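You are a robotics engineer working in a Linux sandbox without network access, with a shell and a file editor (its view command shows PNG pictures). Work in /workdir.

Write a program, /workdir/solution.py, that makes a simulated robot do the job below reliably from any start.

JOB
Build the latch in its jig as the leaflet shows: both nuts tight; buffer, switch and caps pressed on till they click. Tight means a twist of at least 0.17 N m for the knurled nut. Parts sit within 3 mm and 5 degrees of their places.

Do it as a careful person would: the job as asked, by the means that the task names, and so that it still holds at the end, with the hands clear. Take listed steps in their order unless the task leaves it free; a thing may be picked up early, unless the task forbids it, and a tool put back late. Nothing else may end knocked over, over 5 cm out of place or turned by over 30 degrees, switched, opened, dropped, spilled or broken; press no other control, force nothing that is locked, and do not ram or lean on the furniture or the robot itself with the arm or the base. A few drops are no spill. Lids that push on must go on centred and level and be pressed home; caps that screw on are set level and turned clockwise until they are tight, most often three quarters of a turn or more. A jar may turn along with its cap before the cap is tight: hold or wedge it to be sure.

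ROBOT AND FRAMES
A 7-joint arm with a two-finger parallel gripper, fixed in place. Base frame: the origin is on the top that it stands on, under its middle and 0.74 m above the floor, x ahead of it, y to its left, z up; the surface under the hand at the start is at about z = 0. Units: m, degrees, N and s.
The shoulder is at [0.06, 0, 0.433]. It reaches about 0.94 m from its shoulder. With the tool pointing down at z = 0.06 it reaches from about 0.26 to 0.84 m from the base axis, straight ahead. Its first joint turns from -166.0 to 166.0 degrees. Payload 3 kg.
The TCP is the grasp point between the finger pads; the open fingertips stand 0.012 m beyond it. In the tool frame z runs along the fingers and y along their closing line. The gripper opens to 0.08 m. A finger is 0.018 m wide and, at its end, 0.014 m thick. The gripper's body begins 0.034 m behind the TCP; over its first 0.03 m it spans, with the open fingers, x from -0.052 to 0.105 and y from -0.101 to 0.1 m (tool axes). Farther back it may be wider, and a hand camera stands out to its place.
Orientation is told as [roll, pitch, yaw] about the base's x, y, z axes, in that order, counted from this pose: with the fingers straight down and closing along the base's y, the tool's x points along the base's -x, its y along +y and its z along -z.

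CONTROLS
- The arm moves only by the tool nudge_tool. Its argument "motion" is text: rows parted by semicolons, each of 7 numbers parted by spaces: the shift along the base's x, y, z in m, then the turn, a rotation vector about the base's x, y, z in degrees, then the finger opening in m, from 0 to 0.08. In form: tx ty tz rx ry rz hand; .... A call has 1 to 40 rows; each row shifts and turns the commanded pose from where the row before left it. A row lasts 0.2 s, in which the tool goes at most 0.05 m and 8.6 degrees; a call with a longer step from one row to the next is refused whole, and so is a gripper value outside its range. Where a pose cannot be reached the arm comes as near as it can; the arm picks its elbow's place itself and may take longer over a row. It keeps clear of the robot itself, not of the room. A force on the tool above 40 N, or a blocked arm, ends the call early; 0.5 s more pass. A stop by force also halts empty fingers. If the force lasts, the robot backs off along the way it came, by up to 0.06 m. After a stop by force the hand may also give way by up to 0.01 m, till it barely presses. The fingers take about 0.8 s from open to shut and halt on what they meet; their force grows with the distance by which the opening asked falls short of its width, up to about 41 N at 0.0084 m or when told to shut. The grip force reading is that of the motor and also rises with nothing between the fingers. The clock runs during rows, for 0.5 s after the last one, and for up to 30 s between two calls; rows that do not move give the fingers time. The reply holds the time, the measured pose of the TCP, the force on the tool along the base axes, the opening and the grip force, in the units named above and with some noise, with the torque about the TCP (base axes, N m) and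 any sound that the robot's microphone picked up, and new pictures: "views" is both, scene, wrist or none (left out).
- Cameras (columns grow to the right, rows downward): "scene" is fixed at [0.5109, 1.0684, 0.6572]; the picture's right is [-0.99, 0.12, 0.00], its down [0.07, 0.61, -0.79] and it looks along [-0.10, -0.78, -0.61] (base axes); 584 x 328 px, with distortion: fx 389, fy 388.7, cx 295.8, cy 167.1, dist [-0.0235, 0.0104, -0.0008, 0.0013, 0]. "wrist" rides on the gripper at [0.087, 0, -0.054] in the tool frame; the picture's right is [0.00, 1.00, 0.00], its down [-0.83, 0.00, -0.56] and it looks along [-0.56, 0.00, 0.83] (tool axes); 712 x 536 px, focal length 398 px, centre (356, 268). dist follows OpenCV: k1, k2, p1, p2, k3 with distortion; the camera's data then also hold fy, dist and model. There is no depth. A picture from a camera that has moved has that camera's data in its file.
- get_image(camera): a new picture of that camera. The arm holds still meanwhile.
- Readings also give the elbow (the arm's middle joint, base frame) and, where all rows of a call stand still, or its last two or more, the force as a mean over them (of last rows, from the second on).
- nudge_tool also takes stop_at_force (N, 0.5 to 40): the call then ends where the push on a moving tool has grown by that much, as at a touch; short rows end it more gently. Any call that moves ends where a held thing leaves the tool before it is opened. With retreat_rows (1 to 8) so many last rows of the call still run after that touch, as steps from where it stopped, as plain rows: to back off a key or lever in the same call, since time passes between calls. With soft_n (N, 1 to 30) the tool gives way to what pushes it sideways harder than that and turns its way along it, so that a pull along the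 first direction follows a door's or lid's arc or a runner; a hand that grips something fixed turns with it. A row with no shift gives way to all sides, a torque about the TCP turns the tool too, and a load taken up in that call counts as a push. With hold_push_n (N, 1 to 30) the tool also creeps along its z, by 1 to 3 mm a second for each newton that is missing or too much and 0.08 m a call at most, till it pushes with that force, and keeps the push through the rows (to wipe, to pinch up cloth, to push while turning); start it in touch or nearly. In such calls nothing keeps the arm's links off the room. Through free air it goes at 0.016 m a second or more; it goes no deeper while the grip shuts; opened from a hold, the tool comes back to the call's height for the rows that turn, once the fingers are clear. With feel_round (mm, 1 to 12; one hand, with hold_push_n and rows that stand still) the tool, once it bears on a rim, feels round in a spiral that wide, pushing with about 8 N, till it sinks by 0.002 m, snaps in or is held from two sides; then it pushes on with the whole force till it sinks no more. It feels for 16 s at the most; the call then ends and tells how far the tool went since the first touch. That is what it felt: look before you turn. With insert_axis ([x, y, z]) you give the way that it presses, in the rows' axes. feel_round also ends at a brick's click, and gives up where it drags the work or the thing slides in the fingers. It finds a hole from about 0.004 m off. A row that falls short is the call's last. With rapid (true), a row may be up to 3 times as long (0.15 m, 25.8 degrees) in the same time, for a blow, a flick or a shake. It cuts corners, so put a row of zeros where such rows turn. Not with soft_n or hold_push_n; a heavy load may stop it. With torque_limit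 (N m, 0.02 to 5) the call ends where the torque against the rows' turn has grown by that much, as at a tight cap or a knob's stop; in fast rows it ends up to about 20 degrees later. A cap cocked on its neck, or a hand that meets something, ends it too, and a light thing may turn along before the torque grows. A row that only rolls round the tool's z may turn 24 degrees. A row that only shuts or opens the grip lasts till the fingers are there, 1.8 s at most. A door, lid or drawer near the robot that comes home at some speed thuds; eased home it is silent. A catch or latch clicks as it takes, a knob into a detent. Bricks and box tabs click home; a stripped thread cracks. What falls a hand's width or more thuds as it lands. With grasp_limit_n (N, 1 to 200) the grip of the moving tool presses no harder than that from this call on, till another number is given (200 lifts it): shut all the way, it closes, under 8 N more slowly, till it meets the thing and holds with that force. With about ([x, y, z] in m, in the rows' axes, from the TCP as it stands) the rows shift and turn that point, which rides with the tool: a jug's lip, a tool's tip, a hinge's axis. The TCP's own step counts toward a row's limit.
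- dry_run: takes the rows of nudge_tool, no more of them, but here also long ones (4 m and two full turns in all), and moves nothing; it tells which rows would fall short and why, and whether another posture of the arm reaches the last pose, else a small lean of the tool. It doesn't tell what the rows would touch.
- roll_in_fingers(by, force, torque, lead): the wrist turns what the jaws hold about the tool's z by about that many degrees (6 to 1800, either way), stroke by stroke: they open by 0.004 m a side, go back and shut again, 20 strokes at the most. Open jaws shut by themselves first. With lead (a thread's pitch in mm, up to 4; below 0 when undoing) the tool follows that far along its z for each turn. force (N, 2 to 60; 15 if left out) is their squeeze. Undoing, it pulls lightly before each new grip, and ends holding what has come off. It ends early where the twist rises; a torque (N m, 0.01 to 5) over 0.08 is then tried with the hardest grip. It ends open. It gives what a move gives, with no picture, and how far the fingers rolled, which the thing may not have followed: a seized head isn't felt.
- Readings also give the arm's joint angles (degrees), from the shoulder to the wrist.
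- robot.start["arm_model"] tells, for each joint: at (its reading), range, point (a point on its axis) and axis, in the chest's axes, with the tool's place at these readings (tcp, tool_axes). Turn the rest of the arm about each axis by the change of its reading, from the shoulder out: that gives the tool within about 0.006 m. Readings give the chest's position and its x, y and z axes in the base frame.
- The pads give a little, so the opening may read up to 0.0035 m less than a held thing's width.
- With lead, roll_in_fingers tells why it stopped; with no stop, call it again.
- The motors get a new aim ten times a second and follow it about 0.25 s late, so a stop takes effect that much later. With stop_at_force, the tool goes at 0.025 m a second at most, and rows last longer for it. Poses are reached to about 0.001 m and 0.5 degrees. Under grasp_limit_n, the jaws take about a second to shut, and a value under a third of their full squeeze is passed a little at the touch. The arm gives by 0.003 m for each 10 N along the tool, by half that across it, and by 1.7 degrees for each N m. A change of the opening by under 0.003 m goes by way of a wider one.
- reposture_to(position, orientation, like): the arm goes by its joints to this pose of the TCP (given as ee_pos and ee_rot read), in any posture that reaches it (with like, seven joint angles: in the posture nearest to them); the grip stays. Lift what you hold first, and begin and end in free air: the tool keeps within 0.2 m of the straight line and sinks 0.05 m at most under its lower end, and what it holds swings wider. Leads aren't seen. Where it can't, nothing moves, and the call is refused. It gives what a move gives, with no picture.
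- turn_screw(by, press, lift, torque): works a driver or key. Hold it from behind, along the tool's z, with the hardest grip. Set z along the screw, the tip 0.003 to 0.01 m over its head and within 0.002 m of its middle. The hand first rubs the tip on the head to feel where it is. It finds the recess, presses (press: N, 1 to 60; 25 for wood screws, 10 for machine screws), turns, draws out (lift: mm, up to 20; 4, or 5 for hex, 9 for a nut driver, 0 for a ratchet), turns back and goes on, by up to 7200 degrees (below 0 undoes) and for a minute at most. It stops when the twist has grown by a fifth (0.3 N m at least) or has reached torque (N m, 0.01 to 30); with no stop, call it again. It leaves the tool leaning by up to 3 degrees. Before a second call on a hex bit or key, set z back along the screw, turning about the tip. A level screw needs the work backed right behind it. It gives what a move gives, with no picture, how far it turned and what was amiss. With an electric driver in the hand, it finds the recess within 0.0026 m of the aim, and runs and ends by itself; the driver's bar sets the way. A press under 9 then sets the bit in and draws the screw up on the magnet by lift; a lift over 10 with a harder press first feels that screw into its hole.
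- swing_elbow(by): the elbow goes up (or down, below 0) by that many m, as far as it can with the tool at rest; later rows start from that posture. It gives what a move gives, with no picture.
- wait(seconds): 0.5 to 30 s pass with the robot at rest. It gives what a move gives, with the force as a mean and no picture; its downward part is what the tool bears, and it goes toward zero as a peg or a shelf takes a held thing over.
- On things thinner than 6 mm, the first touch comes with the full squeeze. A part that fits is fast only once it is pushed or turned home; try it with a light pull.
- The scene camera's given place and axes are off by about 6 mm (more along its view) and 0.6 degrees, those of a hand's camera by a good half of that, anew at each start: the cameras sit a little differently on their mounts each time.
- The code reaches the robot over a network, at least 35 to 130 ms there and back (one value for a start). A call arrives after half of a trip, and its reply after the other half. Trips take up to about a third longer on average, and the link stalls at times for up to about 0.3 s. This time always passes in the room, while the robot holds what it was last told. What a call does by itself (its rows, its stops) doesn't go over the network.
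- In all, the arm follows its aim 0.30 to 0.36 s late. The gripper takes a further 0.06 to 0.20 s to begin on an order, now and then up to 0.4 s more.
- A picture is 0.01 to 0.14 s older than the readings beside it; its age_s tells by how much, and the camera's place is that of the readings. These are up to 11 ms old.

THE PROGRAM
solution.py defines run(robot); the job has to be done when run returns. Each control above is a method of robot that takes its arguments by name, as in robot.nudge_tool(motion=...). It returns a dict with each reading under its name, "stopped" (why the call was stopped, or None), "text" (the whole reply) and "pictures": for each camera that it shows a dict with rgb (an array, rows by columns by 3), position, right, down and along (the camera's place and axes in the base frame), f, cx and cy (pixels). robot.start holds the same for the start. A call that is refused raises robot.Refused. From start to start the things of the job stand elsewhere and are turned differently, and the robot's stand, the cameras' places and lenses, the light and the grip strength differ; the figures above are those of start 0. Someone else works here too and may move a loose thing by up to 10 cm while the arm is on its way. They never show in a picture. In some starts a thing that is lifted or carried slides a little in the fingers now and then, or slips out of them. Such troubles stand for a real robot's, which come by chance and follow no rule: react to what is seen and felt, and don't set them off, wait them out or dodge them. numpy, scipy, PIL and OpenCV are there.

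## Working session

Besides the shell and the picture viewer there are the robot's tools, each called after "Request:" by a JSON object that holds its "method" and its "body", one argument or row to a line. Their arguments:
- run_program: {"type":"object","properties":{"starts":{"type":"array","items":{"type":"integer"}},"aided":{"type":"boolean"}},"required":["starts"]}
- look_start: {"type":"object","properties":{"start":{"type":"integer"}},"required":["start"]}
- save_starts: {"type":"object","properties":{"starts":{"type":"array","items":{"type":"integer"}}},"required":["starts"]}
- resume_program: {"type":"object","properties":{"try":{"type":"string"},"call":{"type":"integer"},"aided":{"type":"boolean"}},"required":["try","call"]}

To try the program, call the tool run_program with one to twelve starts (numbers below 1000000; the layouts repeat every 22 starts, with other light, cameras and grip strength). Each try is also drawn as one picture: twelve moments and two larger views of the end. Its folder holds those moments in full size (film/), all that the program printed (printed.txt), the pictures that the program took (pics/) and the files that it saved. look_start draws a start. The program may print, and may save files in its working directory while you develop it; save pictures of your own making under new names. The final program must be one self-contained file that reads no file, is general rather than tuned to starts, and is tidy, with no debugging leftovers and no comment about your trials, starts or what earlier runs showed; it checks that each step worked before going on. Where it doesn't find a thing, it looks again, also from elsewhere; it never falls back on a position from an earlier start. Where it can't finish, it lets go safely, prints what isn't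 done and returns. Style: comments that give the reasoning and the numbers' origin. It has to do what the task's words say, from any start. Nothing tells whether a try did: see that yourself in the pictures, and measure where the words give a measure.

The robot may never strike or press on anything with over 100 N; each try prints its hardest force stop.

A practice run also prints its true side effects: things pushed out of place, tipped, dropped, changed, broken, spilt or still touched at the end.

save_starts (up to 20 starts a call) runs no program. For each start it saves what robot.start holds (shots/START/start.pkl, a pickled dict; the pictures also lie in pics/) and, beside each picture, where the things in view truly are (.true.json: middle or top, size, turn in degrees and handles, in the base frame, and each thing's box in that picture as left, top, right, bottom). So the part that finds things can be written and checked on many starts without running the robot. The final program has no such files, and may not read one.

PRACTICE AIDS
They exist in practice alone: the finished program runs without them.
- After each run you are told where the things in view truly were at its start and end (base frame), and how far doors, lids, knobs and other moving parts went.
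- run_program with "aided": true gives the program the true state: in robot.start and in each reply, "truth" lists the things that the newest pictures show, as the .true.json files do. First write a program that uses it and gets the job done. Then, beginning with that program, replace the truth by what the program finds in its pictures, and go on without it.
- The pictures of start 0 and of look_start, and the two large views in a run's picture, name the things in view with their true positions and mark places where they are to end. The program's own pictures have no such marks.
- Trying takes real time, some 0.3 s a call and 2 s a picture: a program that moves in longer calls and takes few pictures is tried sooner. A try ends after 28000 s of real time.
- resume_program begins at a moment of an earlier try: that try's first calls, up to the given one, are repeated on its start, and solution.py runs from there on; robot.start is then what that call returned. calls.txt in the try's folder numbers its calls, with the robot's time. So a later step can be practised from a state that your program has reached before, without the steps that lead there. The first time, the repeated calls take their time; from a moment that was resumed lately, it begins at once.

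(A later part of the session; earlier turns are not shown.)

```bash
cd /workdir; cat src/j_handle.py
```

```text
# ---------------------------------------------------------------------------------------------
# Picking up and putting down
# ---------------------------------------------------------------------------------------------

TOUCH = 4.0         # newtons: well above the force reading's noise of about 0.5 N
# Tilts about the closing line. Beyond them the camera, or the box opposite it, would touch the bench.
TILTS = (0, -12, 12, -22, 22, -28, 30, 38, 46, 52, 58)
TOPPLED = 35.0      # a part that leans more than this cannot be taken from its own "above"


class Grasp:
    """A way to take a part: the grip, the tool's pose and the angle by which the closing line is askew."""

    def __init__(self, grip, tool, skew=0.0):
        self.grip, self.tool, self.skew = grip, tool, skew
        self.opening = WIDEST
        self.direct = False         # whether the part can go into the latch held like this

    def cramp(self, cloud):
        """Chooses the opening. Returns a cost that grows as the hand's room shrinks, infinite if there is none."""
        passed = [self.tool @ pose(z=-12), shifted(self.tool, z=LIFT / 2), shifted(self.tool, z=LIFT)]
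        for play in (8, 4):
            self.opening = self.grip.width + play + 0.4 * abs(self.skew)
            room = clearance(self.tool, self.opening, cloud)
            if (room > 0 and all(clearance(tool, self.opening, cloud) > 0 for tool in passed)
                    and (self.skew or clearance(self.tool, self.grip.width + 3, cloud) > 0)):
                return -1.5 * min(room, 2) - play / 2
        return math.inf


def tool_on(grip, angle, tilt=0.0):
    """The tool's pose, in a part's frame, with its closing line at this angle and tilted about it."""
    c, s = math.cos(math.radians(tilt)), abs(math.sin(math.radians(tilt)))
    # At a steep tilt only the pads' lower corner is left to take the part, so that goes to the grip's place.
    return (pose(*grip.place[:2], grip.tip + FINGERTIP * c + 9 * s, angle - 90)
            @ pose(grip.aside + max(FINGERTIP * s - 9 * c, 0)) @ screw(turn=(0, tilt, 0)) @ DOWN)


def grasps_from_above(thing, grip, straight=False):
    """(cost, grasp) for a part that is about upright."""
    # The pads turn a thin wall into line as they close, or else hold it by its ends.
    skews = (0,) if straight or grip.width > 20 else (0, -12, 12, -24, 24)
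    angles = ([(a, 0) for a in range(0, 360, 10)] if grip.angle is None else
              [(grip.angle + flip + skew, skew) for flip in (0, 180) for skew in skews])
    for (angle, skew), tilt in itertools.product(angles, (0,) if straight else TILTS):
        # Taking it a little higher up may get the camera over the robot's stand.
        for higher in (0, 2.5) if tilt > 45 else (0,):
            yield abs(tilt) / 10 + abs(skew) / 5 + higher, Grasp(grip, thing.at @ pose(z=higher) @ tool_on(grip, angle, tilt), skew)


def grasps_from_aside(thing, grip):
    """(cost, grasp) for a toppled part. With the closing line about level, tilting the hand about it
    one way to pick and the other way to put down turns the part by up to 74 degrees."""
    kind, level = thing.kind, math.degrees(math.atan2(-thing.at[2, 0], thing.at[2, 1]))
    for angle in level + np.arange(0, 360, 15) if grip.angle is None else (grip.angle, grip.angle + 180):
        across = thing.at[:3, :3] @ heading(angle)
        slope = math.degrees(math.asin(np.clip(across[2], -1, 1)))
        for tilt, share in itertools.product(TILTS if abs(slope) < 32 else (), (0.5, 0.7)):
            waist = apply(thing.at, grip.place + (0, 0, share * kind.shape.high[2]))
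            tool = (pose(*waist, math.degrees(math.atan2(across[1], across[0])) - 90)
                    @ screw(turn=(slope, 0, 0)) @ screw(turn=(0, tilt, 0)) @ DOWN)
            # The nearer the waist comes to the pads' corner, the more room the hand has, and the worse it holds.
            for x, z in itertools.product((0, -4, 4), (3, 6, 9)):
                grasp = Grasp(grip, tool @ pose(-x, 0, -z))
                if apply(grasp.tool, [(-9, 0, FINGERTIP), (9, 0, FINGERTIP)])[:, 2].min() > 1:
                    lean = lean_of(set_down(kind, inv(grasp.tool) @ thing.at, grip.width))
                    lean = min(lean, 180 - lean) if kind.reversible else lean
                    yield lean / 4 + abs(slope) / 6 + abs(x) / 4 + z / 3, grasp


def grasps_anyhow(thing):
    """(cost, grasp) for pinching a part between any two spots that face each other, merely to get it
    out of a tight place."""
    shape, points = thing.kind.shape, apply(thing.at, thing.kind.shape.points)
    for yaw, tilt in itertools.product(range(0, 360, 10), TILTS[:5]):
        frame = pose(*thing.middle, yaw) @ screw(turn=(0, tilt, 0)) @ DOWN
        local = apply(inv(frame), points)
        for x, depth in itertools.product(np.linspace(-0.7, 0.7, 7) * shape.size, (4, 6.5, 9, 12, 15)):
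            tip = local[:, 2].min() + depth
            inset = np.minimum(9 - np.abs(local[:, 0] - x), tip - local[:, 2])        # from the pads' edges
            if not (inset > 2).any():
                continue
            padded, core = local[inset > 0], local[inset > 2]
            width = np.ptp(padded[:, 1])
            a, b = (core[side * core[:, 1] > (side * core[:, 1]).max() - 0.3].mean(0) for side in (1, -1))
            # A part that gets wider towards the pads' edges, or is pinched askew, would be squeezed out.
            askew, middle = np.linalg.norm((a - b)[::2]) / max(width, 1), (a + b) / 2
            if 2 < width < WIDEST - 10 and a[1] - b[1] > width - 1.2 and askew < 0.4:
                place = apply(inv(thing.at) @ frame, middle)
                grasp = Grasp(Grip(*place[:2], None, width, place[2]), frame @ pose(x, middle[1], tip - FINGERTIP))
                yield abs(tilt) / 10 + 8 * askew + np.linalg.norm(middle[::2]) / 4 + abs(x) / 4 + 12 / depth, grasp


def set_down(kind, in_hand, opening):
    """The pose, on the bench at the origin, in which the hand can leave a part most nearly upright."""
    tool, turns = inv(in_hand), np.arange(-180, 180, 2)[:, None]
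    closing, fingers = tool[:3, 1], tool[:3, 2]
    # Directions in the part that could point up: about its own axis, or with the closing line level.
    ups = np.vstack([Rotation.from_rotvec(turns * axis, degrees=True).apply(up)
                     for axis, up in ((unit(closing * (1, 1, 0)), (0, 0, 1)), (closing, -fingers))])
    corners = apply(tool, corners_of(hand_boxes(opening)).reshape(-1, 3)) @ ups.T
    feet = (kind.shape.hull @ ups.T).min(0)
    # The pads' corners come first. If they reach below the part, it is let fall that last bit.
    gaps = np.maximum(np.maximum(feet + 0.5 - corners[:16].min(0), feet + 4 - corners[16:].min(0)), 0)
    leans = np.degrees(np.arccos(np.clip(np.abs(ups[:, 2]) if kind.reversible else ups[:, 2], -1, 1)))
    # Left leaning by 45 to 110 degrees, it ends up on its side in any case.
    costs = np.where(leans < 45, leans, np.maximum(leans - 50, 60)) + 3 * ups @ fingers + 200 * (gaps > 0) + 10 * gaps
    i = np.argmin(costs + 1000 * ((ups @ fingers > -0.5) | (np.abs(ups @ closing) > 0.2)))
    at = shifted(turn_onto(ups[i], (0, 0, 1)), z=gaps[i] - feet[i])
    return shifted(at, *-apply(at, kind.shape.middle)[:2])


def effort(a, b):
    """A measure of how far the hand has to turn between two poses, with a dislike of the wrist's stops."""
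    a, b = stance_of(a), stance_of(b)
    return abs(a[3] - b[3]) / 60 + max(0.0, abs(b[3] - 45) - 120) / 15


class Handler(Scout):
    def __init__(self, robot):
        super().__init__(robot)
        self.grasp = None       # how the held part was taken
        self.doubt = None       # where a part fell, or was not found as expected
        self.misses = []        # tool poses at which the fingers met something or shut on nothing

    def deliveries(self, kind, in_hand, grip, goal, cloud, start):
        """(cost, tool pose with the part seated, height at which to let go) for each way to hold a
        part at its goal, the best first."""
        options = []
        square = 0 if kind.period else yaw_of(DOWN @ in_hand)       # counts a round part's turns from the latch's axes
        for turn in np.arange(0, 360, kind.period or 5):
            tool = goal @ pose(yaw=turn + square) @ inv(in_hand)
            if within_reach(tool) and within_reach(shifted(tool, z=60)):
                for early in np.unique(np.linspace(0, grip.early, 5)):
                    room = clearance(shifted(tool, z=early), grip.width + 3, cloud)
                    if room > -0.5:
                        # A finger that swings against a neighbour turns it or levers it off its catch.
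                        spare = clearance(shifted(tool, z=early), grip.width + SWING, cloud)
                        ease = 3 * min(room, 1.5) + 0.5 * min(room, 3) + 2 * min(spare, 1.5)
                        options.append((effort(start, tool) - ease + 0.4 * early, tool, early))
                        if min(room, spare) > 1.5:
                            break
        return sorted(options, key=lambda option: option[0])

    def ranked(self, options, cloud):
        """Those of the (cost, grasp) for which the hand has room, the best first."""
        options = [(cost + effort(self.arm.tool, grasp.tool)
                    + 10 * sum(np.abs((grasp.tool - miss) * (20, 20, 20, 1)).max() < 5 for miss in self.misses), grasp)
                   for cost, grasp in options if within_reach(grasp.tool)]
        options.sort(key=lambda option: option[0])
        # Room for the fingers takes long to work out, so it is done a batch at a time.
        for i in range(0, len(options), 80):
            batch = [(cost + grasp.cramp(cloud), grasp) for cost, grasp in options[i:i + 80]]
            yield from (grasp for cost, grasp in sorted(batch, key=lambda option: option[0]) if cost < math.inf)

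    def direct_grasps(self, thing, goal, cloud):
        """(cost, grasp) for the grasps from straight above with which a part can go into the latch."""
        for grip in thing.kind.grips:
            onward = None
            for cost, grasp in grasps_from_above(thing, grip, straight=True):
                if within_reach(grasp.tool):
                    if thing.kind.period or onward is None:
                        onward = self.deliveries(thing.kind, inv(grasp.tool) @ thing.at, grip, goal, cloud, grasp.tool)
                    if onward:
                        grasp.direct = True
                        yield cost + onward[0][0], grasp

    def grasps(self, thing, goal, only_direct=False):
        """Ways to pick a thing up, the best first. After the direct ones come those that serve to
        move it to a better spot or to stand it up, and last those that merely get it out."""
        kind, cloud, lean = thing.kind, self.room.cloud(close_to=thing), lean_of(thing.at)
        nearby = cloud[np.linalg.norm(cloud[:, :3] - thing.middle, axis=1) < 330]
        if lean < 8:
            yield from self.ranked(self.direct_grasps(thing, goal, cloud), nearby)
        if not only_direct:
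            yield from self.ranked(((cost + 2 * (grip not in kind.grips), grasp) for grip in kind.grips + kind.spare_grips
                                    for cost, grasp in (grasps_from_above if lean < TOPPLED else grasps_from_aside)(thing, grip)), nearby)
            yield from self.ranked(grasps_anyhow(thing), nearby)

    def examine(self, kind, place, others, goal):
        """Looks round a place for a part that is none of the `others`, and that may have fallen over."""
        room = self.room
        views = self.look_round(np.r_[place[:2], 10 + DECK * room.over_jig(place)])
        for view in views:
            room.hide_surroundings(view)
        thing = find_stray(views, kind, place, room.latch(), others, goal) if views else None
        for view in views:
            self.note(view)
        log('examined', kind.name, place.round(), len(views), thing and (thing.middle, round(lean_of(thing.at)), round(thing.score, 2), thing.stands))
        return thing

    def places_to_search(self, kind, near, others):
        """Where it was lost, where something like it has been seen, all over the bench, and on the latch."""
        room = self.room
        if near is not None:
            yield near
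        yield from [thing.middle for thing in room.loose
                    if thing.kind is kind and not any(thing.overlaps(other) for other in others)]
        for view in self.sweep(near=near):
            yield from odd_patches(self.note(view), kind, others)
        yield from apply(room.jig, [(-50, 0, DECK), (50, 0, DECK)])

    def search(self, kind, near, goal):
        """Adds a missing part to the loose things, if it can be found. One view cannot tell a fallen
        part from a standing one, so each likely place is looked at from several sides."""
        others, tried, found = [thing for thing in self.room.loose if thing.certain], [], []
        for place in self.places_to_search(kind, near, others):
            if len(tried) < 12 and all(np.linalg.norm((place - other)[:2]) > 30 for other in tried):
                tried.append(place)
                thing = self.examine(kind, place, others, goal)
                if thing and (thing.score > LIKE or thing.sits_at(goal)):
                    self.room.add(thing, others)
                    return thing
                found += [thing] * bool(thing)
        thing = max(found, key=lambda thing: thing.score, default=None)
        if thing:
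            self.room.add(thing, others)
        return thing

    def locate(self, kind, goal):
        """A loose thing of this kind. One that has fallen, or gone from its place, is searched for first."""
        room, near, self.doubt = self.room, self.doubt, None
        wanted = 1 if near is None else kind.count - sum(thing.kind is kind for thing in room.fitted)
        found = self.search(kind, near, goal) if len(self.known(kind)) < wanted else None
        things = [found] if found else self.known(kind) or [thing for thing in room.loose if thing.kind is kind]
        if not things:
            raise Hopeless(f"no {kind.name} was found")
        return max(things, key=lambda thing: thing.score)

    def see_again(self, thing):
        """Measures a thing's place anew, unless the robot's stand hides it. If it is no longer there,
        forgets it and returns False."""
        room, kind, view = self.room, thing.kind, self.look()
        if behind_boxes(apply(thing.at, kind.shape.skin), view.eye, STAND[None]).mean() > 0.4:
            return True
        if thing.stands:
            self.note(view)
            again = [other for other in room.loose if other.kind is kind and other.overlaps(thing)]
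            room.loose = [other for other in room.loose if other not in again]
            fresh = settle(view, kind, again[0].at, least_in_sight=0.2) if again else Thing(kind, thing.at, 0.0)
            # Of the turns in which it looks the same, the one nearest to the former is kept.
            turn = yaw_of(inv(thing.at) @ fresh.at)
            at, score = fresh.at @ pose(yaw=(wrap(turn, kind.period) if kind.period else 0) - turn), fresh.score
        else:
            room.loose.remove(thing)
            fit = Fit([view], kind.shape, thing.at, (1.5, 1.5, 0.2, 1, 1, 4), reaches=(5, 3, 2, 2), screens=room.latch())
            at, score = fit.at, fit.support + 0.1
        log('  seen', kind.name, apply(at, kind.shape.middle) - thing.middle, turn_between(thing.at, at), round(score, 2))
        if score > 0.55:
            thing.at, thing.score, thing.detail = at, score, 2.0
            room.loose.append(thing)
        return score > 0.55

    def approach(self, thing, goal):
        """Brings the open fingers just before a thing, by way of a look from farther off. Returns
        the grasp, or None if the thing is no longer where it was."""
        for close in (False, True):
            for grasp in itertools.islice(self.grasps(thing, goal), 25):
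                tips = apply(grasp.tool, [(x, 0, FINGERTIP) for x in (-9, 9)])[:, 2].min()
                back = max((thing.corners[:, 2].max() + 8 - tips) / -grasp.tool[2, 2], 12)
                stop = grasp.tool @ pose(z=-back if close else -65)
                if self.travel(stop, grasp.opening, then=line(stop, grasp.tool)):
                    break
            else:
                raise Trouble(f"the {thing.kind.name} cannot be reached")
            log('approach', thing.kind.name, close, grasp.direct, stance_of(grasp.tool), grasp.grip.width, grasp.opening, self.arm.reply['joint angles'])
            before = Thing(thing.kind, thing.at)
            if not self.see_again(thing):
                return None
        grasp.tool = thing.at @ inv(before.at) @ grasp.tool
        return grasp if thing.matches(before) else None

    def check_grip(self, screens=()):
        """Measures how the part sits in the fingers now. Returns the view, or None if the part is not
        made out. A shift along the line of sight hardly shows, so a plain slide down the pads is the
        preferred explanation."""
        held, shape = self.held, self.held.kind.shape
        if self.arm.width < 0.5 * self.grasp.grip.width:
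            raise Trouble(f"the {held.kind.name} slipped out of the fingers")
        view = self.look()
        step = min(1.0, math.degrees(0.5 / shape.radius))
        turns = np.arange(-round(15 / step), round(15 / step) + 1) * step
        slips = np.array(list(itertools.product(np.arange(-1.5, 1.6, 0.5), np.arange(-4, 10, 0.25), turns)))
        moves = np.tile(np.eye(4), (len(slips), 1, 1))
        moves[:, :3, :3] = Rotation.from_euler("y", slips[:, 2:], degrees=True).as_matrix()
        moves[:, ::2, 3] = slips[:, :2]
        poses = view.tool @ moves @ held.at
        best = np.argmax(view.edge_scores(shape, view.tool @ held.at, poses, screens) - np.abs(slips) @ (0.04, 0.002, 0.005))
        fit = Fit([view], shape, poses[best], (0.015 * shape.radius, 0.5, 1, 0.7, 0.7, 2 if held.kind.period else 0),
                  frame=view.tool, reaches=(2.5, 2, 1.5), screens=screens)
        log('  grip', round(self.arm.width, 1), slips[best], 'moved', (inv(view.tool) @ fit.at @ inv(held.at))[:3, 3], turn_between(held.at, inv(view.tool) @ fit.at), round(fit.support, 2))
        if fit.support < 0.4:
            return None
        held.at = inv(view.tool) @ fit.at
        return view

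    def pick(self, thing, grasp):
        """Grips a thing and lifts it, unless the fingers meet something on their way or shut on nothing."""
        arm, room, grip, start = self.arm, self.room, grasp.grip, self.arm.aim
        room.loose.remove(thing)
        if not arm.lower(grasp.tool, 3, TOUCH, back=-grasp.tool[:3, 2]):
            arm.set_fingers(0, look=True)
            if arm.width > 0.6 * grip.width:
                # While it still rests where it was, one picture tells just how the pads have taken it.
                view, place = self.look(), apply(thing.at, grip.place + (0, 0, grip.tip))
                centred = place - view.tool[:3, 1] * apply(inv(view.tool), place)[1] * (1, 1, 0)
                starts = [pose(*centred, share * grasp.skew) @ pose(*-place) @ thing.at for share in (1, 0.5, 0)]
                slack = (2, 2, 0, 0, 0, 4 if thing.kind.period else 0) if thing.stands else (2, 2, 0.5, 2, 2, 6)
                fit = max((Fit([view], thing.kind.shape, at, slack, reaches=reaches, screens=room.latch())
                           for at in starts for reaches in ((3, 2, 2), (8, 6, 4, 3, 2, 2))), key=lambda fit: fit.support)
                self.held, self.grasp = Thing(thing.kind, inv(view.tool) @ (fit.at if fit.support > 0.4 else starts[0])), grasp
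                log('shut', round(arm.width, 1), grip.width, arm.reply['grasp_force'], arm.reply['force'], 'middle', self.held.middle, 'moved', apply(fit.at, grip.place) - apply(thing.at, grip.place), turn_between(thing.at, fit.at), round(fit.support, 2))
                stopped = arm.rise(room.lift_for(thing))
                if stopped:
                    raise Trouble(f"the {thing.kind.name} was not lifted: {stopped}")
                return
            arm.set_fingers(grasp.opening)
        log('MISSED', thing.kind.name, (arm.tool - grasp.tool)[:3, 3], arm.width)
        self.misses.append(grasp.tool)
        arm.follow(line(arm.aim, start, 10))

    def fetch(self, thing, goal):
        """Picks a thing up. Returns whether it can go to its goal the way it is held; if not, it has
        been put down in a better place, or else was not where it seemed to be."""
        self.straighten()
        grasp = self.approach(thing, goal)
        if grasp:
            self.pick(thing, grasp)
        if not self.held:
            self.doubt = thing.middle
            return False
        # The back plate seldom finds room on the full bench, but the empty jig has room for any grasp.
        if grasp.direct or thing.kind is BACK and self.deliveries(BACK, self.held.at, grasp.grip, goal, self.room.cloud(), grasp.tool):
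            return True
        self.set_aside(goal)
        return False

    def free_places(self, kind, rest):
        """Poses like `rest` on the bench with room all round the part, the handiest first."""
        room, arm = self.room, self.arm
        cloud = room.cloud()
        taken = cKDTree(cloud[cloud[:, 2] < 150, :2])
        spots = apply(room.jig, patch((-350, -250, 0), (700, 0, 0), (0, 330, 0), 20))
        reach = np.linalg.norm(spots[:, :2] - SHOULDER[:2], axis=1)
        spots, reach = (values[(reach > 320) & (reach < 700)] for values in (spots, reach))
        cost = np.linalg.norm(spots - arm.tool[:3, 3], axis=1) + 2 * np.abs(reach - 480)
        outline = apply(rest, kind.shape.skin[::math.ceil(len(kind.shape.skin) / 150)])
        now, options = yaw_of(arm.tool @ inv(rest @ inv(self.held.at))), []
        for turn in range(-180, 180, 30):
            gaps = taken.query(spots[:, None, :2] + apply(pose(yaw=now + turn), outline)[:, :2])[0].min(1)
            options += [(cost[i] - 8 * min(gaps[i], 50) + abs(turn) / 2, pose(*spots[i], now + turn) @ rest)
                        for i in np.flatnonzero((gaps > 12) & ~room.over_jig(spots))]
        return [at for _, at in sorted(options, key=lambda option: option[0])]

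    def set_aside(self, goal=None):
        """Stands the held part on a free spot of the bench, as upright as the hand can; given its goal,
        so that it can be taken there from straight above."""
        arm, held, cloud, opening = self.arm, self.held, self.room.cloud(), self.grasp.opening
        rest = set_down(held.kind, held.at, opening)
        upright = lean_of(rest) < 1
        places = self.free_places(held.kind, rest)
        for choosy, at in itertools.chain(zip(itertools.repeat(upright and goal is not None), places[:300:3]),
                                          zip(itertools.repeat(False), places[::3])):
            thing, tool = Thing(held.kind, at, detail=2.0), at @ inv(held.at)
            if (within_reach(tool) and clearance(tool, opening, cloud) > -1
                    and (not choosy or next(self.grasps(thing, goal, only_direct=True), None))
                    and self.travel(shifted(tool, z=LIFT), then=[tool])):
                break
        else:
            raise Trouble(f"there is no room to put the {held.kind.name} down")
        sure = self.check_grip() and upright
        tool = (at if sure else tool @ held.at) @ inv(held.at)
        tool = shifted(tool, z=-apply(tool, held.corners)[:, 2].min())
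        if not arm.lower(shifted(tool, z=4), 3, TOUCH):
            arm.lower(shifted(tool, z=-8), 1, TOUCH)
        log('aside', held.kind.name, 'lean', round(lean_of(rest)), stance_of(tool), (arm.tool - tool)[:3, 3], arm.reply['force'])
        self.let_go(opening, thing.corners[:, 2].max() + 15)
        if sure:
            self.room.loose.append(thing)
        else:
            self.doubt = thing.middle

    def let_go(self, opening, rise, look=False):
        self.held = None
        self.arm.set_fingers(opening)
        self.arm.rise(4, 2)
        self.arm.rise(rise, look=look)
```

```bash
cd /workdir; cat src/g_arm.py src/h_room.py
```

```text
# ---------------------------------------------------------------------------------------------
# The arm
# ---------------------------------------------------------------------------------------------

SHOULDER = np.array([60.0, 0.0, 433.0])


class Trouble(Exception):
    """A step did not go as planned."""


class Hopeless(Trouble):
    """It is no use trying the step again."""


def stance_of(tool):
    """A tool pose as the arm has it: reach and bearing from the shoulder, height, spin of the last
    joint, and the tilt about the radial and the tangential axis. A straight line between two
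    stances goes round the base and never winds the last joint past its stops."""
    x, y = tool[:2, 3] - SHOULDER[:2]
    bearing = math.degrees(math.atan2(y, x))
    upright = pose(yaw=-bearing) @ tool @ DOWN
    spin = wrap(yaw_of(upright) - 45) + 45
    return np.array([math.hypot(x, y), bearing, tool[2, 3], spin, *turn_between(pose(yaw=spin), upright)[:2]])


def tool_at(stance):
    reach, bearing, height, spin, *tilt = stance
    x, y, _ = SHOULDER + reach * heading(bearing)
    return pose(x, y, height, bearing) @ screw(turn=(*tilt, 0)) @ pose(yaw=spin) @ DOWN


def within_reach(tool):
    """Whether the arm gets there with its elbow up. The wrist's centre lies 207 mm behind the TCP
    and 88 mm towards the base; the last joint turns from -209 to 119 degrees; and near the base
    the sixth joint's stop makes the fingers point inward."""
    reach, bearing, _, spin, _, inward = stance_of(tool)
    across = unit(np.cross(tool[:3, 2], heading(bearing + 90)))
    wrist = tool[:3, 3] - 207 * tool[:3, 2] - 88 * across
    return 235 < np.linalg.norm(wrist - SHOULDER) < 714 and -106 < spin < 196 and inward > (260 - reach) / 5


def line(start, end, step=36.0, turn=7.5):
    """Poses from start (left out) to end, at most a row's length apart."""
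    a, b = stance_of(start), stance_of(end)
    d = np.abs(b - a)
    length = np.linalg.norm([d[0], math.radians(d[1]) * max(a[0], b[0]), d[2]])
    angle = math.hypot(b[1] + b[3] - a[1] - a[3], math.hypot(d[4], d[5]) + math.radians(d[1]) * np.abs([a[4:], b[4:]]).max())
    n = max(1, math.ceil(max(length / step, angle / turn)))
    return [tool_at(a + (b - a) * (i + 1) / n) for i in range(n)]


def nearest_on(path, tool):
    """The pose on a path, between its rows too, that is nearest to this one."""
    def gap(other):
        return np.square((other - tool) * (100, 100, 100, 1)).sum()

    i = min(range(len(path)), key=lambda i: gap(path[i]))
    return min([path[i]] + [p for other in path[max(i - 1, 0):i + 2] for p in line(path[i], other, 0.5, 0.25)], key=gap)


class Arm:
    """Moves the robot in absolute poses. Rows add to the pose last commanded, not to the one
    reached, so that pose (aim) is kept track of here. The arm comes to rest on whole millimetres;
    aims are rounded likewise, since one halfway between would send it to either side."""

    def __init__(self, robot):
        self.robot, self.reply = robot, robot.start
        self.aim, self.opening = self.tool, WIDEST
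        self.clicked = False        # set when the microphone hears something snap home
        self.popped = None          # where the hand was when it heard something come off its catch
        # The camera's place on the hand as the robot gives it, and what has to be added to that.
        self.given_mount = inv(self.tool) @ camera_pose(robot.start["pictures"]["wrist"])
        self.mount_error = np.eye(4)

    @property
    def tool(self):
        T = np.eye(4)
        T[:3, :3] = Rotation.from_euler("xyz", self.reply["ee_rot"], degrees=True).as_matrix()
        return pose(*np.array(self.reply["ee_pos"]) * 1000 - ORIGIN) @ T @ DOWN

    @property
    def width(self):
        return self.reply["grip_width"] * 1000

    @property
    def twist(self):
        """The torque against a clockwise turn of the hand."""
        return self.reply["wrist_torque"][2]

    def motion(self, path):
        rows = []
        for before, after in zip([self.aim] + path, path):
            numbers = [*(after - before)[:3, 3] / 1000, *turn_between(before, after), self.opening / 1000]
            rows.append(" ".join(f"{n:.6f}" for n in numbers))
        return "; ".join(rows)

    def call(self, control, **arguments):
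        """Returns why the robot stopped early, or None."""
        try:
            self.reply = getattr(self.robot, control)(**arguments)
        except self.robot.Refused as refusal:
            raise Trouble(f"the robot refused a move: {refusal}") from refusal
        heard = " ".join(row for row in self.reply["text"].splitlines() if row.startswith("heard"))
        self.clicked |= "snap" in heard or "click" in heard
        if "pop" in heard:
            self.popped = self.tool[:3, 3]
        log_call(self, control, heard)
        return self.reply["stopped"]

    def follow(self, path, opening=None, look=False, **options):
        """Runs through these poses. Returns why the arm stopped early, or None."""
        self.opening = self.opening if opening is None else float(np.clip(opening, 0, WIDEST))
        # Two still rows let the arm, which lags by a third of a second, come to rest for the picture.
        path = [shifted(tool, *(np.rint(tool[:2, 3]) - tool[:2, 3])) for tool in path + [path[-1]] * (2 if look else 0)]
        for i in range(0, len(path), 40):
            part, views = path[i:i + 40], "wrist" if look and i + 40 >= len(path) else "none"
            stopped = self.call("nudge_tool", motion=self.motion(part), views=views, **options)
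            if stopped:
                # The commanded pose now is the measured one, or lies on the rows' line next to it.
                self.aim = self.tool if "measured" in stopped else nearest_on([self.aim] + part, self.tool)
                break
            self.aim = part[-1]
        self.aim = shifted(self.aim, *np.rint((self.tool - self.aim)[:3, 3]))
        if np.linalg.norm(turn_between(self.aim, self.tool)) > 1.5:
            log('   resync', turn_between(self.aim, self.tool))
            self.aim[:3, :3] = self.tool[:3, :3]
        if stopped and "left the tool" in stopped:
            raise Trouble("a part slipped out of the fingers")
        return stopped

    def set_fingers(self, opening, look=False):
        return self.follow([self.aim], opening, look)

    def roll(self, by, step=22.0, **options):
        """Turns the hand about its own axis, clockwise from above."""
        turns = np.linspace(0, by, math.ceil(abs(by) / step) + 1)[1:]
        return self.follow([self.aim @ pose(yaw=turn) for turn in turns] or [self.aim], **options)

    def rise(self, by, step=10.0, look=False):
        return self.follow(line(self.aim, shifted(self.aim, z=by), step), look=look)

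    def lower(self, goal, step, force, back=(0, 0, 1)):
        """Lines up with a pose, in the direction `back` from it, and goes straight to it, unless it
        meets this force first. The stop comes a third of a second late, so each millimetre of step
        adds about 5 N to the touch."""
        goal = shifted(goal, *(self.aim - self.tool)[:3, 3])
        over = shifted(goal, *np.multiply(back, (self.aim - goal)[:3, 3] @ back - 1))
        return self.follow(line(self.aim, over, step, 2) + line(over, goal, step), stop_at_force=force)

    def raise_elbow(self):
        """Over many moves the elbow drifts to one side, where it would come near the room."""
        _, forward, aside, *_ = self.reply["joint angles"]
        if abs(aside) > 35 and forward > 15:
            self.call("swing_elbow", by=0.3)
            self.aim = shifted(self.aim, *np.rint((self.tool - self.aim)[:3, 3]))

    def unwind(self):
        """Changes, at the same pose, to the posture in which the whole arm lies in one upright plane."""
        _, bearing, _, spin, *_ = stance_of(self.tool)
        log('unwind', self.reply['joint angles'])
        self.call("reposture_to", position=list(self.reply["ee_pos"]), orientation=list(self.reply["ee_rot"]),
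                  like=[bearing, 0, 0, 130, 0, 50, -spin])
        self.aim = self.tool
        log('unwound', self.reply['joint angles'])

    def can_follow(self, path):
        path = path[::-math.ceil(len(path) / 40)][::-1]
        try:
            return "fall short" not in self.robot.dry_run(motion=self.motion(path))["text"]
        except self.robot.Refused:
            return False

    def view(self):
        picture = (self.reply.get("pictures") or {}).get("wrist")
        if picture is None:
            picture = self.robot.get_image(camera="wrist")["pictures"]["wrist"]
        given = camera_pose(picture)
        return View(picture, given @ self.mount_error, given @ inv(self.given_mount), self.width)
# ---------------------------------------------------------------------------------------------
# What is where, and how to get past it
# ---------------------------------------------------------------------------------------------

# The robot stands on a plate that overhangs the bench (measured with the wrist camera).
STAND = np.array([(-200.0, -131.0, 69.0), (147.0, 216.0, 102.0)])
TRUNK = np.array([(*p, z) for p in arc(*SHOULDER[:2], 94, 0, 355, 60) for z in range(100, 440, 12)])
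# The part of the bench that is searched, in the jig's frame: about what the arm can reach of it.
FIELD = np.array([(-470.0, -330.0), (530.0, 290.0)])
LIFT = 30.0         # takes a part over the others on the bench


def patch(corner, side_a, side_b, step):
    """Points all over a parallelogram."""
    a, b = (np.linspace(0, 1, int(np.linalg.norm(side) / step) + 2)[:, None] * side for side in (side_a, side_b))
    return (corner + a[:, None] + b).reshape(-1, 3)


def keep_off(points, margin):
    return np.c_[points, np.full(len(points), margin)]


def clearance(tool, opening, cloud, held=None):
    """The room left between the hand, with what it holds, and the bench or a cloud of points (x, y,
    z, margin to keep from it); below 0 they are too near. Capped at 20 mm."""
    bodies = [(tool, finger_boxes(opening)), (tool, BODY)]
    if held is not None:
        bodies.append((tool @ held.at, np.array([(held.kind.shape.low, held.kind.shape.high)])))
    room = 20.0
    for at, boxes in bodies:
        corners = apply(at, corners_of(boxes))
        # Only the pads, and what they hold, may come near the bench.
        room = min(room, (corners[..., 2].min(1) - np.where((np.arange(len(boxes)) < 2) & (boxes is not BODY), 1, 4)).min())
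        near = cloud
        for axis in (2, 0, 1):
            reach = near[:, 3] + max(room, 0)
            near = near[(near[:, axis] + reach > corners[..., axis].min()) & (near[:, axis] - reach < corners[..., axis].max())]
        local = apply(inv(at), near[:, :3])
        beyond = np.maximum(boxes[:, :1] - local, local - boxes[:, 1:])
        gaps = np.linalg.norm(np.maximum(beyond, 0), axis=2) + np.minimum(beyond.max(2), 0)
        room = (gaps - near[:, 3]).min(initial=room)
    return room


class Room:
    def __init__(self):
        self.jig = self.leaflet = None
        self.loose, self.fitted, self.backdrop = [], [], []
        low, (x, y, z) = STAND[0], np.diag(STAND[1] - STAND[0])
        self.fixed = [keep_off(np.vstack([patch(low + z, x, y, 9), patch(low + x, y, z, 7), patch(low, x, z, 7),
                                          patch(low + y, x, z, 7)]), 4), keep_off(TRUNK, 10)]

    def leaflet_corners(self):
        lean = math.radians(LEAFLET_LEAN)
        section = [(0, 0), (LEAFLET_HEIGHT * math.sin(lean), LEAFLET_HEIGHT * math.cos(lean)), (LEAFLET_DEPTH, 0)]
        return apply(self.leaflet, [(x * LEAFLET_WIDTH / 2, y, z) for x in (-1, 1) for y, z in section])

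    def place_leaflet(self, at):
        """The leaflet, and the wall that may rise right behind its prop."""
        self.leaflet = at
        foot, top, back, other_foot = self.leaflet_corners()[:4]
        width = other_foot - foot
        card = np.vstack([patch(foot, width, top - foot, 10), patch(back, width, top - back, 20)])
        wall = patch(apply(self.jig, (-800, apply(inv(self.jig), back)[1], 0)), self.jig[:3, 0] * 1600, (0, 0, 700), 25)
        self.backdrop = [keep_off(card, 10), keep_off(wall, 10)]

    def add(self, thing, keep):
        """Adds a loose thing in place of whatever had been seen there, but for the things to keep."""
        self.loose = [other for other in self.loose if not other.overlaps(thing)
                      or any(kept.kind is other.kind and kept.overlaps(other) for kept in keep)] + [thing]

    def latch(self, but=None):
        """The shapes and poses of the jig and of what has been put together in it."""
        return [(thing.kind.shape, thing.at) for thing in self.fitted if thing is not but] + [(JIG, self.jig), (BOLTS, self.jig)]

    def over_jig(self, place, margin=0.0):
        return (np.abs(apply(inv(self.jig), place)[..., :2]) < JIG.high[:2] + margin).all(-1)

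    def clear_height(self):
        """The level at which a part's foot passes over the latch as it stands."""
        return 12 + max(apply(at, shape.high)[2] for shape, at in self.latch())

    def lift_for(self, thing):
        """How far to lift a part: clear of the latch's pins, or over its neighbours but not into the stand."""
        low, high = thing.corners.min(0), thing.corners.max(0)
        if self.over_jig(thing.corners).any():
            return self.clear_height() - low[2]
        roofed = (low[:2] < STAND[1, :2] + 5).all() and (high[:2] > STAND[0, :2] - 5).all()
        return min(LIFT, STAND[0, 2] - 6 - high[2]) if roofed else LIFT

    def cloud(self, close_to=None, but=None):
        """Everything to keep off. The latch and the thing about to be gripped are known precisely,
        the other loose things less so."""
        parts = self.fixed + self.backdrop
        if self.jig is not None:
            parts.append(keep_off(apply(self.jig, np.vstack([JIG.skin, BOLTS.skin])), 0.3))
        for thing in self.fitted + self.loose:
            if thing is not but:
                margin = 0.3 if thing is close_to or thing in self.fitted else 2.0
                parts.append(keep_off(apply(thing.at, thing.kind.shape.skin), margin))
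        return np.vstack(parts)

    def routes(self, start, goal, opening, held=None):
        """Free ways between two poses, the shortest first: straight, by a greater height, and, next
        to the robot's stand, outward from it before going up."""
        cloud = self.cloud()
        ends = [(end[:3, 3], clearance(end, opening, cloud, held)) for end in (start, goal)]

        def free(tool):
            # Near its ends the way may be as narrow as they are.
            needed = min([6] + [room - 0.5 + 0.05 * max(np.linalg.norm(tool[:3, 3] - place) - 50, 0) for place, room in ends])
            return clearance(tool, opening, cloud, held) >= needed

        a, b = stance_of(start), stance_of(goal)
        for out in (0, 260, 330):
            if out and min(a[0], b[0]) >= out:
                continue
            for height in (0, 90, 120, 170, 230, 320):
                if 0 < height <= min(a[2], b[2]):
                    continue
                outside = [np.r_[max(s[0], out), s[1:]] for s in (a, b)]
                raised = [np.r_[s[:2], max(s[2], height), s[3:]] for s in outside]
                corners = [tool_at(s) for s in (a, outside[0], raised[0], raised[1], outside[1], b)]
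                legs = [pair for pair in zip(corners, corners[1:]) if not np.allclose(*pair, atol=1e-3)]
                if all(free(tool) for leg in legs for tool in line(*leg, 14, 6)):
                    # A still row at each corner keeps the lagging arm from cutting it.
                    yield [tool for leg in legs for tool in line(*leg) + [leg[1]]][:-1] or [goal]

    def hide_surroundings(self, view):
        """Blinds a view to all that is neither bench nor jig, and to the label's lettering."""
        view.mask(corners_of(STAND))
        view.mask(TRUNK[::7])
        view.mask(apply(self.jig, [(x, y, DECK) for x, y in rectangle(*LABEL)]))
        if self.leaflet is not None:
            view.mask(self.leaflet_corners())
        rows, columns = np.mgrid[:view.size[1]:4, :view.size[0]:4]
        spots = apply(inv(self.jig), view.on_level(np.dstack([columns, rows]), 10))[..., :2]
        beyond = ((spots < FIELD[0]) | (spots > FIELD[1])).any(2)
        view.blind |= cv2.resize(beyond.astype(np.uint8), tuple(view.size), interpolation=cv2.INTER_NEAREST)

    def hide_from(self, view):
        """Blinds a view to all that is not open bench."""
        self.hide_surroundings(view)
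        view.mask(apply(self.jig, corners_of(np.array([JIG.low - (2, 2, 0), (*JIG.high[:2] + 2, DECK + 2)]))))
        for shape, at in self.latch() + [(thing.kind.shape, thing.at) for thing in self.loose if not thing.stands]:
            view.mask(apply(at, shape.hull))
```

```bash
cd /workdir; cat src/i_look.py src/d_hand.py; cat dev/rec.py dev/main_mech.py dev/mk_state.py
```

```text
# ---------------------------------------------------------------------------------------------
# Getting to know the bench
# ---------------------------------------------------------------------------------------------

OVERHEAD = 300.0        # with the TCP this high the fingers pass over the leaflet


class Scout:
    """Moves the hand about the room and keeps what it sees there up to date."""

    def __init__(self, robot):
        self.robot, self.arm, self.room = robot, Arm(robot), Room()
        self.held = None            # the thing in the fingers, with its pose in the tool frame
        self.bench_colour = None

    def travel(self, goal, opening=None, look=True, then=()):
        """Goes to a pose through free air, if there is a way and the arm can go on from there
        through the poses `then`. Returns whether it did."""
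        arm = self.arm
        if not self.held:
            arm.raise_elbow()
        span = arm.width if self.held else max(arm.width, opening or 0)
        for path in itertools.islice(self.room.routes(arm.aim, goal, span, self.held), 3):
            if arm.can_follow(path + list(then)):
                stopped = arm.follow(path + [goal] * (0 if look else 2), opening, look)
                if not stopped and np.linalg.norm((arm.tool - goal)[:3, 3]) > 2.5:
                    stopped = arm.follow(line(arm.aim, goal) + [goal], look=look)
                if stopped:
                    raise Trouble(f"the arm was stopped on its way: {stopped}")
                return True
        return False

    def straighten(self):
        """Moves past the shoulder can leave the first and third joints turned against each other, with
        the first near its stop. That is undone high over the jig, where the hand has room to swing."""
        if abs(self.arm.reply["joint angles"][2]) > 70:
            if self.travel(tool_at((420, stance_of(self.room.jig @ DOWN)[1], OVERHEAD + 50, 0, 0, 0)), look=False):
                self.arm.unwind()

    def look(self):
        view = self.arm.view()
        self.bench_colour = view.sort_colours(self.bench_colour)
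        return view

    def note(self, view):
        """Brings the list of loose things up to date from a view."""
        room = self.room
        room.hide_from(view)
        if self.held:
            view.mask(apply(view.tool, self.held.corners))
        taken = [thing.kind for thing in room.fitted + [self.held] if thing]
        for thing in list(room.loose):
            bare, in_sight = share_of(view, thing, view.colours["bench"])
            if bare > 0.6 and in_sight > 0.6:
                room.loose.remove(thing)
        for thing in find_things(view, [kind for kind in KINDS if taken.count(kind) < kind.count]):
            rivals = [other for other in room.loose if thing.overlaps(other)]
            if all(other.stands and (thing.trust > 0.9 * other.trust or
                                     thing.certain and other.kind is thing.kind and not thing.matches(other))
                   for other in rivals):
                room.loose = [other for other in room.loose if other not in rivals] + [thing]
        return view

    def known(self, kind):
        return [thing for thing in self.room.loose if thing.kind is kind and thing.certain]

    def survey(self):
        """Gets to know the jig, the leaflet and all the parts."""
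        self.find_jig()
        views = self.calibrate(self.find_leaflet())
        for view in itertools.chain(views, self.sweep(views)):
            self.note(view)
            if all(len(self.known(kind)) >= kind.count for kind in KINDS):
                break

    def facing(self, spot, distance, yaw, pitch=0.0):
        """The tool pose that has this spot in the middle of the wrist picture."""
        tool = pose(yaw=yaw) @ screw(turn=(0, pitch, 0)) @ DOWN
        return shifted(tool, *(spot - apply(tool @ self.arm.given_mount, (0, 0, distance))))

    def find_jig(self):
        """First with the scene camera; if the label does not show there, from above with the wrist camera."""
        arm = self.arm
        picture = self.robot.start["pictures"]["scene"]
        arm.follow(line(arm.aim, shifted(arm.aim, z=max(0, OVERHEAD - arm.aim[2, 3]))), WIDEST)
        for bearing in (None, 30, -15, 75, -60):
            views = []
            if bearing is not None and self.travel(tool_at((340, bearing, OVERHEAD + 60, 0, 0, 0))):
                views.append(self.look())
                picture = self.robot.get_image(camera="scene")["pictures"]["scene"]
            views.append(View(picture, camera_pose(picture)))
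            views[-1].sort_colours()
            for view in views:
                self.room.jig = find_jig(view)
                if self.room.jig is not None:
                    return
        raise Trouble("the jig was not found")

    def find_leaflet(self):
        """Looks from above the jig towards its back, which also gives a better place for the jig."""
        room = self.room
        for x, y, turn in ((0, 20, 90), (60, -40, 100), (-60, -40, 80), (0, -120, 60), (0, -120, 120), (0, -60, -90)):
            tool = room.jig @ pose(x, y, OVERHEAD, turn) @ DOWN
            if within_reach(tool) and self.travel(tool):
                view = self.look()
                jig = find_jig(view)
                room.jig = room.jig if jig is None else jig
                leaflet = find_leaflet(view, room.jig)
                if leaflet is not None and jig is not None:
                    room.place_leaflet(leaflet)
                    return view
        raise Trouble("the leaflet and the jig were not found from above")

    def calibrate(self, high_view):
        """The camera is not quite where the robot says. Pictures of the jig from all sides and at
        several tilts give both the camera's true place on the hand and the jig's place."""
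        room, views = self.room, [high_view]
        bearing = stance_of(room.jig @ DOWN)[1]
        stances = [(-70, -75, 0, 190), (10, -50, 0, 135), (70, -20, 25, 175), (-70, 30, -12, 180), (70, 75, 0, 160),
                   (-70, 120, 22, 170), (-10, 145, 0, 135), (70, 170, 0, 200)]
        if stance_of(self.arm.tool)[3] > 45:
            stances.reverse()
        for x, spin, pitch, distance in stances:
            for tilt in (pitch, 0):
                tool = self.facing(apply(room.jig, (x, -10, DECK)), distance, bearing + spin, tilt)
                if within_reach(tool) and clearance(tool, WIDEST, room.cloud()) > 10 and self.travel(tool):
                    views.append(self.look())
                    break
        fit = Fit(views, JIG, room.jig, (10, 10, 0, 0, 0, 5), reaches=(40, 40, 30, 30, 20, 20, 14, 9, 6, 4, 3, 2, 2),
                  mount_slack=(5, 5, 8, 0.6, 0.6, 0.6))
        if len(views) < 5 or fit.support < 0.5:
            raise Trouble("the camera could not be calibrated on the jig")
        room.jig, self.arm.mount_error = fit.at, self.arm.mount_error @ fit.mount
        leaflet = find_leaflet(high_view, room.jig)
        if leaflet is not None:
            room.place_leaflet(leaflet)
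        return views

    def sights(self, tool, spots):
        """Which of these spots the wrist camera shows, from this pose, well enough to tell the parts
        apart: at a pixel a millimetre or more, not too aslant and clear of the picture's edge."""
        camera = tool @ self.arm.given_mount
        eye, local = camera[:3, 3], apply(inv(camera), spots)
        seen = (local[:, 2] < 390) & (np.abs(local[:, :2]) < local[:, 2:] * (0.80, 0.58)).all(1)
        seen &= unit(eye - spots)[:, 2] > 0.6
        card = np.array([[(-LEAFLET_WIDTH / 2, 30, 0), (LEAFLET_WIDTH / 2, LEAFLET_DEPTH, LEAFLET_HEIGHT)]])
        for at, boxes in ((tool, finger_boxes(WIDEST - 16) + [[-5], [5]]), (np.eye(4), STAND[None] + [[-4], [4]]),
                          (self.room.leaflet, card), (self.room.jig, np.array([(JIG.low, JIG.high + (0, 0, 10))]))):
            seen[seen] = ~behind_boxes(apply(inv(at), spots[seen]), apply(inv(at), eye), boxes)
        return seen

    def look_round(self, spot):
        """Close views of a spot from three sides, or from as many as the room allows."""
        bearing, cloud, views = stance_of(pose(*spot) @ DOWN)[1], self.room.cloud(), []
        for side in (-65, 45, 155)[::1 if stance_of(self.arm.tool)[3] < 45 else -1]:
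            for aside, distance, pitch in itertools.product((0, 25, -25, 45, -45), (190, 240), (12, 30, -5)):
                tool = self.facing(spot, distance, bearing + side + aside, pitch)
                if (within_reach(tool) and clearance(tool, WIDEST, cloud) > 10
                        and (self.room.over_jig(spot, 15) or self.sights(tool, spot[None])[0]) and self.travel(tool, WIDEST)):
                    views.append(self.look())
                    break
        return views

    def sweep(self, covered=(), near=None):
        """Yields views until the whole field has been seen, each from the pose that shows most of
        what is left; with `near`, the bench round that place comes first."""
        room = self.room
        spots = apply(room.jig, patch(np.r_[FIELD[0], 10], *np.diag(np.r_[FIELD[1] - FIELD[0], 0])[:2], 30))
        spots = spots[np.linalg.norm(spots[:, :2] - SHOULDER[:2], axis=1) < 870]
        worth = np.ones(len(spots)) if near is None else 1 + 20 * (np.linalg.norm(spots - near, axis=1) < 130)
        for view in covered:
            worth = worth * ~self.sights(view.tool, spots)
        tools = [tool_at((reach, bearing, 200, spin, 0, 0)) @ screw(turn=(0, pitch, 0))
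                 for reach in (280, 400, 520, 640) for bearing in range(-50, 101, 15)
                 for spin in range(-90, 181, 45) for pitch in (0, 25)]
        tools = [tool for tool in tools if within_reach(tool)]
        seen = np.array([self.sights(tool, spots) for tool in tools])
        stances, cloud = np.array([stance_of(tool) for tool in tools]), room.cloud()
        while (seen @ worth).max() >= 2:
            effort = np.abs(stances - stance_of(self.arm.tool)) @ (0.2, 2, 0, 1, 1, 1)
            i = np.argmax(seen @ worth / (400 + effort))
            if clearance(tools[i], WIDEST, cloud) > 15 and self.travel(tools[i], WIDEST):
                worth = worth * ~seen[i]
                yield self.look()
            seen[i] = False
# ---------------------------------------------------------------------------------------------
# The hand, as boxes in the tool frame (z along the fingers). The fingers and the first 30 mm of
# the body follow the data sheet; the rest is measured from scene pictures.
# ---------------------------------------------------------------------------------------------

FINGERTIP = 12.0          # how far the fingertips stand beyond the TCP
WIDEST = 80.0
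SWING = 12.0              # coming off a part, the fingers open about this much wider for a moment, whatever is asked
DOWN = np.diag([-1.0, 1.0, -1.0, 1.0])      # the tool at roll, pitch and yaw 0
BODY = np.array([((-22, -101, -60), (22, 101, -34)), ((-28, -101, -113), (28, 101, -60)),
                 ((-52, -18, -83), (-28, 18, -44)),                                         # electronics box
                 ((74, -15, -86), (110, 15, -47)), ((28, -12, -104), (84, 12, -68)),        # camera and its arm
                 ((-48, -48, -260), (48, 48, -113)), ((-25, -94, -155), (25, 0, -113))])    # flange and guiding grip
# A finger is a tip block and a bar that slants outward from it: (inner y, outer y, upper z, lower z).
FINGER = [(0, 14.3, -6, FINGERTIP), (8, 18, -11, -6), (11, 21.5, -17, -11), (14, 26, -24, -17), (18, 30, -34, -24)]


def finger_boxes(opening):
    w = opening / 2
    return np.array([((-9, min(side * (w + a), side * (w + b)), top), (9, max(side * (w + a), side * (w + b)), bottom))
                     for a, b, top, bottom in FINGER for side in (1, -1)])


def hand_boxes(opening):
    return np.vstack([finger_boxes(opening), BODY])


def corners_of(boxes):
    return boxes[..., list(itertools.product((0, 1), repeat=3)), (0, 1, 2)]


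def behind_boxes(points, eye, boxes):
    """Which points any of these boxes (same frame) hides from the eye."""
    way = eye - points
    way[np.abs(way) < 1e-6] = 1e-6
    t = (boxes[:, :, None] - points) / way
    return (np.maximum(t.min(1).max(2), 0) < np.minimum(t.max(1).min(2), 1)).any(0)


# ---- development only ----
import pickle, time, traceback, zlib, base64, os
np.set_printoptions(precision=2, suppress=True, linewidth=170, legacy='1.25')
class TimeUp(Exception): pass
class Rec:
    CAP = 4200
    def __init__(s, robot):
        s._r = robot; s.start = robot.start; s.Refused = robot.Refused; s.n = 0; s.t0 = time.time()
        s._f = open('rec.pkl', 'wb'); s._dump(('start', {}, robot.start))
    def _dump(s, x):
        name, kw, r = x
        if isinstance(r, dict) and r.get('pictures'):
            r = dict(r); P = {}
            for c, p in r['pictures'].items():
                f = f'im{s.n:04d}{c[0]}.jpg'; cv2.imwrite(f, np.ascontiguousarray(p['rgb'][..., ::-1]), [cv2.IMWRITE_JPEG_QUALITY, 98, cv2.IMWRITE_JPEG_SAMPLING_FACTOR, cv2.IMWRITE_JPEG_SAMPLING_FACTOR_444]); P[c] = {**p, 'rgb': f}
            r['pictures'] = P
        pickle.dump((name, kw, r), s._f); s._f.flush()
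    def __getattr__(s, name):
        f = getattr(s._r, name)
        def g(**kw):
            s.n += 1
            if time.time() - s.t0 > s.CAP: log('TIME UP'); raise TimeUp()
            try: r = f(**kw)
            except s.Refused as e:
                s._dump((name, kw, 'REFUSED ' + str(e))); log('refused', name, e); raise
            s._dump((name, kw, r)); return r
        return g
_LOG = None; REC = None
def log(*a):
    global _LOG
    if _LOG is None: _LOG = open('log.txt', 'w')
    print(f'[{REC.n if REC else 0}]', *a, file=_LOG, flush=True)
def state_of(s):
    T=lambda t:(KINDS.index(t.kind),t.at,t.score,t.detail)
    g=s.grasp
    return dict(jig=s.room.jig,leaflet=s.room.leaflet,loose=[T(t) for t in s.room.loose],fitted=[T(t) for t in s.room.fitted],held=s.held and T(s.held),
        gm=s.arm.given_mount,me=s.arm.mount_error,aim=s.arm.aim,opening=s.arm.opening,bench=s.bench_colour,grasp=g and (dict(vars(g.grip)),g.tool,g.opening,g.direct),doubt=s.doubt,done=s.done)
def checkpoint(s,tag,**extra):
    with open('states.pkl','ab') as f: pickle.dump((REC.n,tag,{**state_of(s),**extra}),f)
    log('checkpoint',tag)
def restore(cls,robot,d):
    robot.start=dict(robot.start); robot.start['pictures']=robot._r.get_image(camera='wrist')['pictures'] if not (robot.start.get('pictures') or {}).get('wrist') else robot.start['pictures']
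    s=cls(robot);T=lambda t:Thing(KINDS[t[0]],*t[1:])
    s.room.jig=d['jig'];s.room.place_leaflet(d['leaflet']);s.room.loose=[T(t) for t in d['loose']];s.room.fitted=[T(t) for t in d['fitted']];s.held=d['held'] and T(d['held'])
    s.arm.given_mount=d['gm'];s.arm.mount_error=d['me'];s.arm.opening=d['opening'];s.arm.aim=d.get('aim',s.arm.aim);s.bench_colour=d['bench'];s.doubt=d.get('doubt');s.done=len(s.room.fitted)
    if d.get('grasp'):
        g=Grip(0,0,0,0,0);vars(g).update(d['grasp'][0]);s.grasp=Grasp(g,d['grasp'][1]);s.grasp.opening,s.grasp.direct=d['grasp'][2:]
    return s
STATE=None
def log_call(arm,control,heard):
    if heard: log('  ',heard)
    st=arm.reply['stopped']
    if st and 'force on the tool changed' not in st: log('   stopped:',st[:150])
def begin(robot):
    global REC
    REC = robot = Rec(robot)
    if STATE: return restore(Builder,robot,STATE)
    s=Builder(robot); s.survey(); m=s.arm.mount_error
    log('jig',s.room.jig[:3,3],yaw_of(s.room.jig),m[:3,3],turn_between(np.eye(4),m))
    log([(t.kind.name,t.middle[:2].round().tolist(),round(float(t.score),2)) for t in s.room.loose])
    checkpoint(s,'survey')
    return s
def run(robot):
    try: s=begin(robot)
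    except Trouble as e: log('GAVE UP survey',e); print('gave up',e); return
    try: s.build()
    except Trouble as e: log('GAVE UP',e); print('gave up',e)
    except TimeUp: return
    except Exception: log('CRASH',traceback.format_exc()); print('CRASH'); return
    else: log('DONE',s.arm.reply['time'])
    s.withdraw()
import pickle,sys,base64,zlib
run,call=sys.argv[1],int(sys.argv[2])
S=[]
with open(f'runs/{run}/states.pkl','rb') as f:
    while True:
        try: S.append(pickle.load(f))
        except EOFError: break
print([(n,t) for n,t,_ in S])
d=[s for n,t,s in S if n==call][-1]
open('dev/state.py','w').write(f'STATE=pickle.loads(zlib.decompress(base64.b64decode({base64.b64encode(zlib.compress(pickle.dumps(d)))!r})))\n')
```

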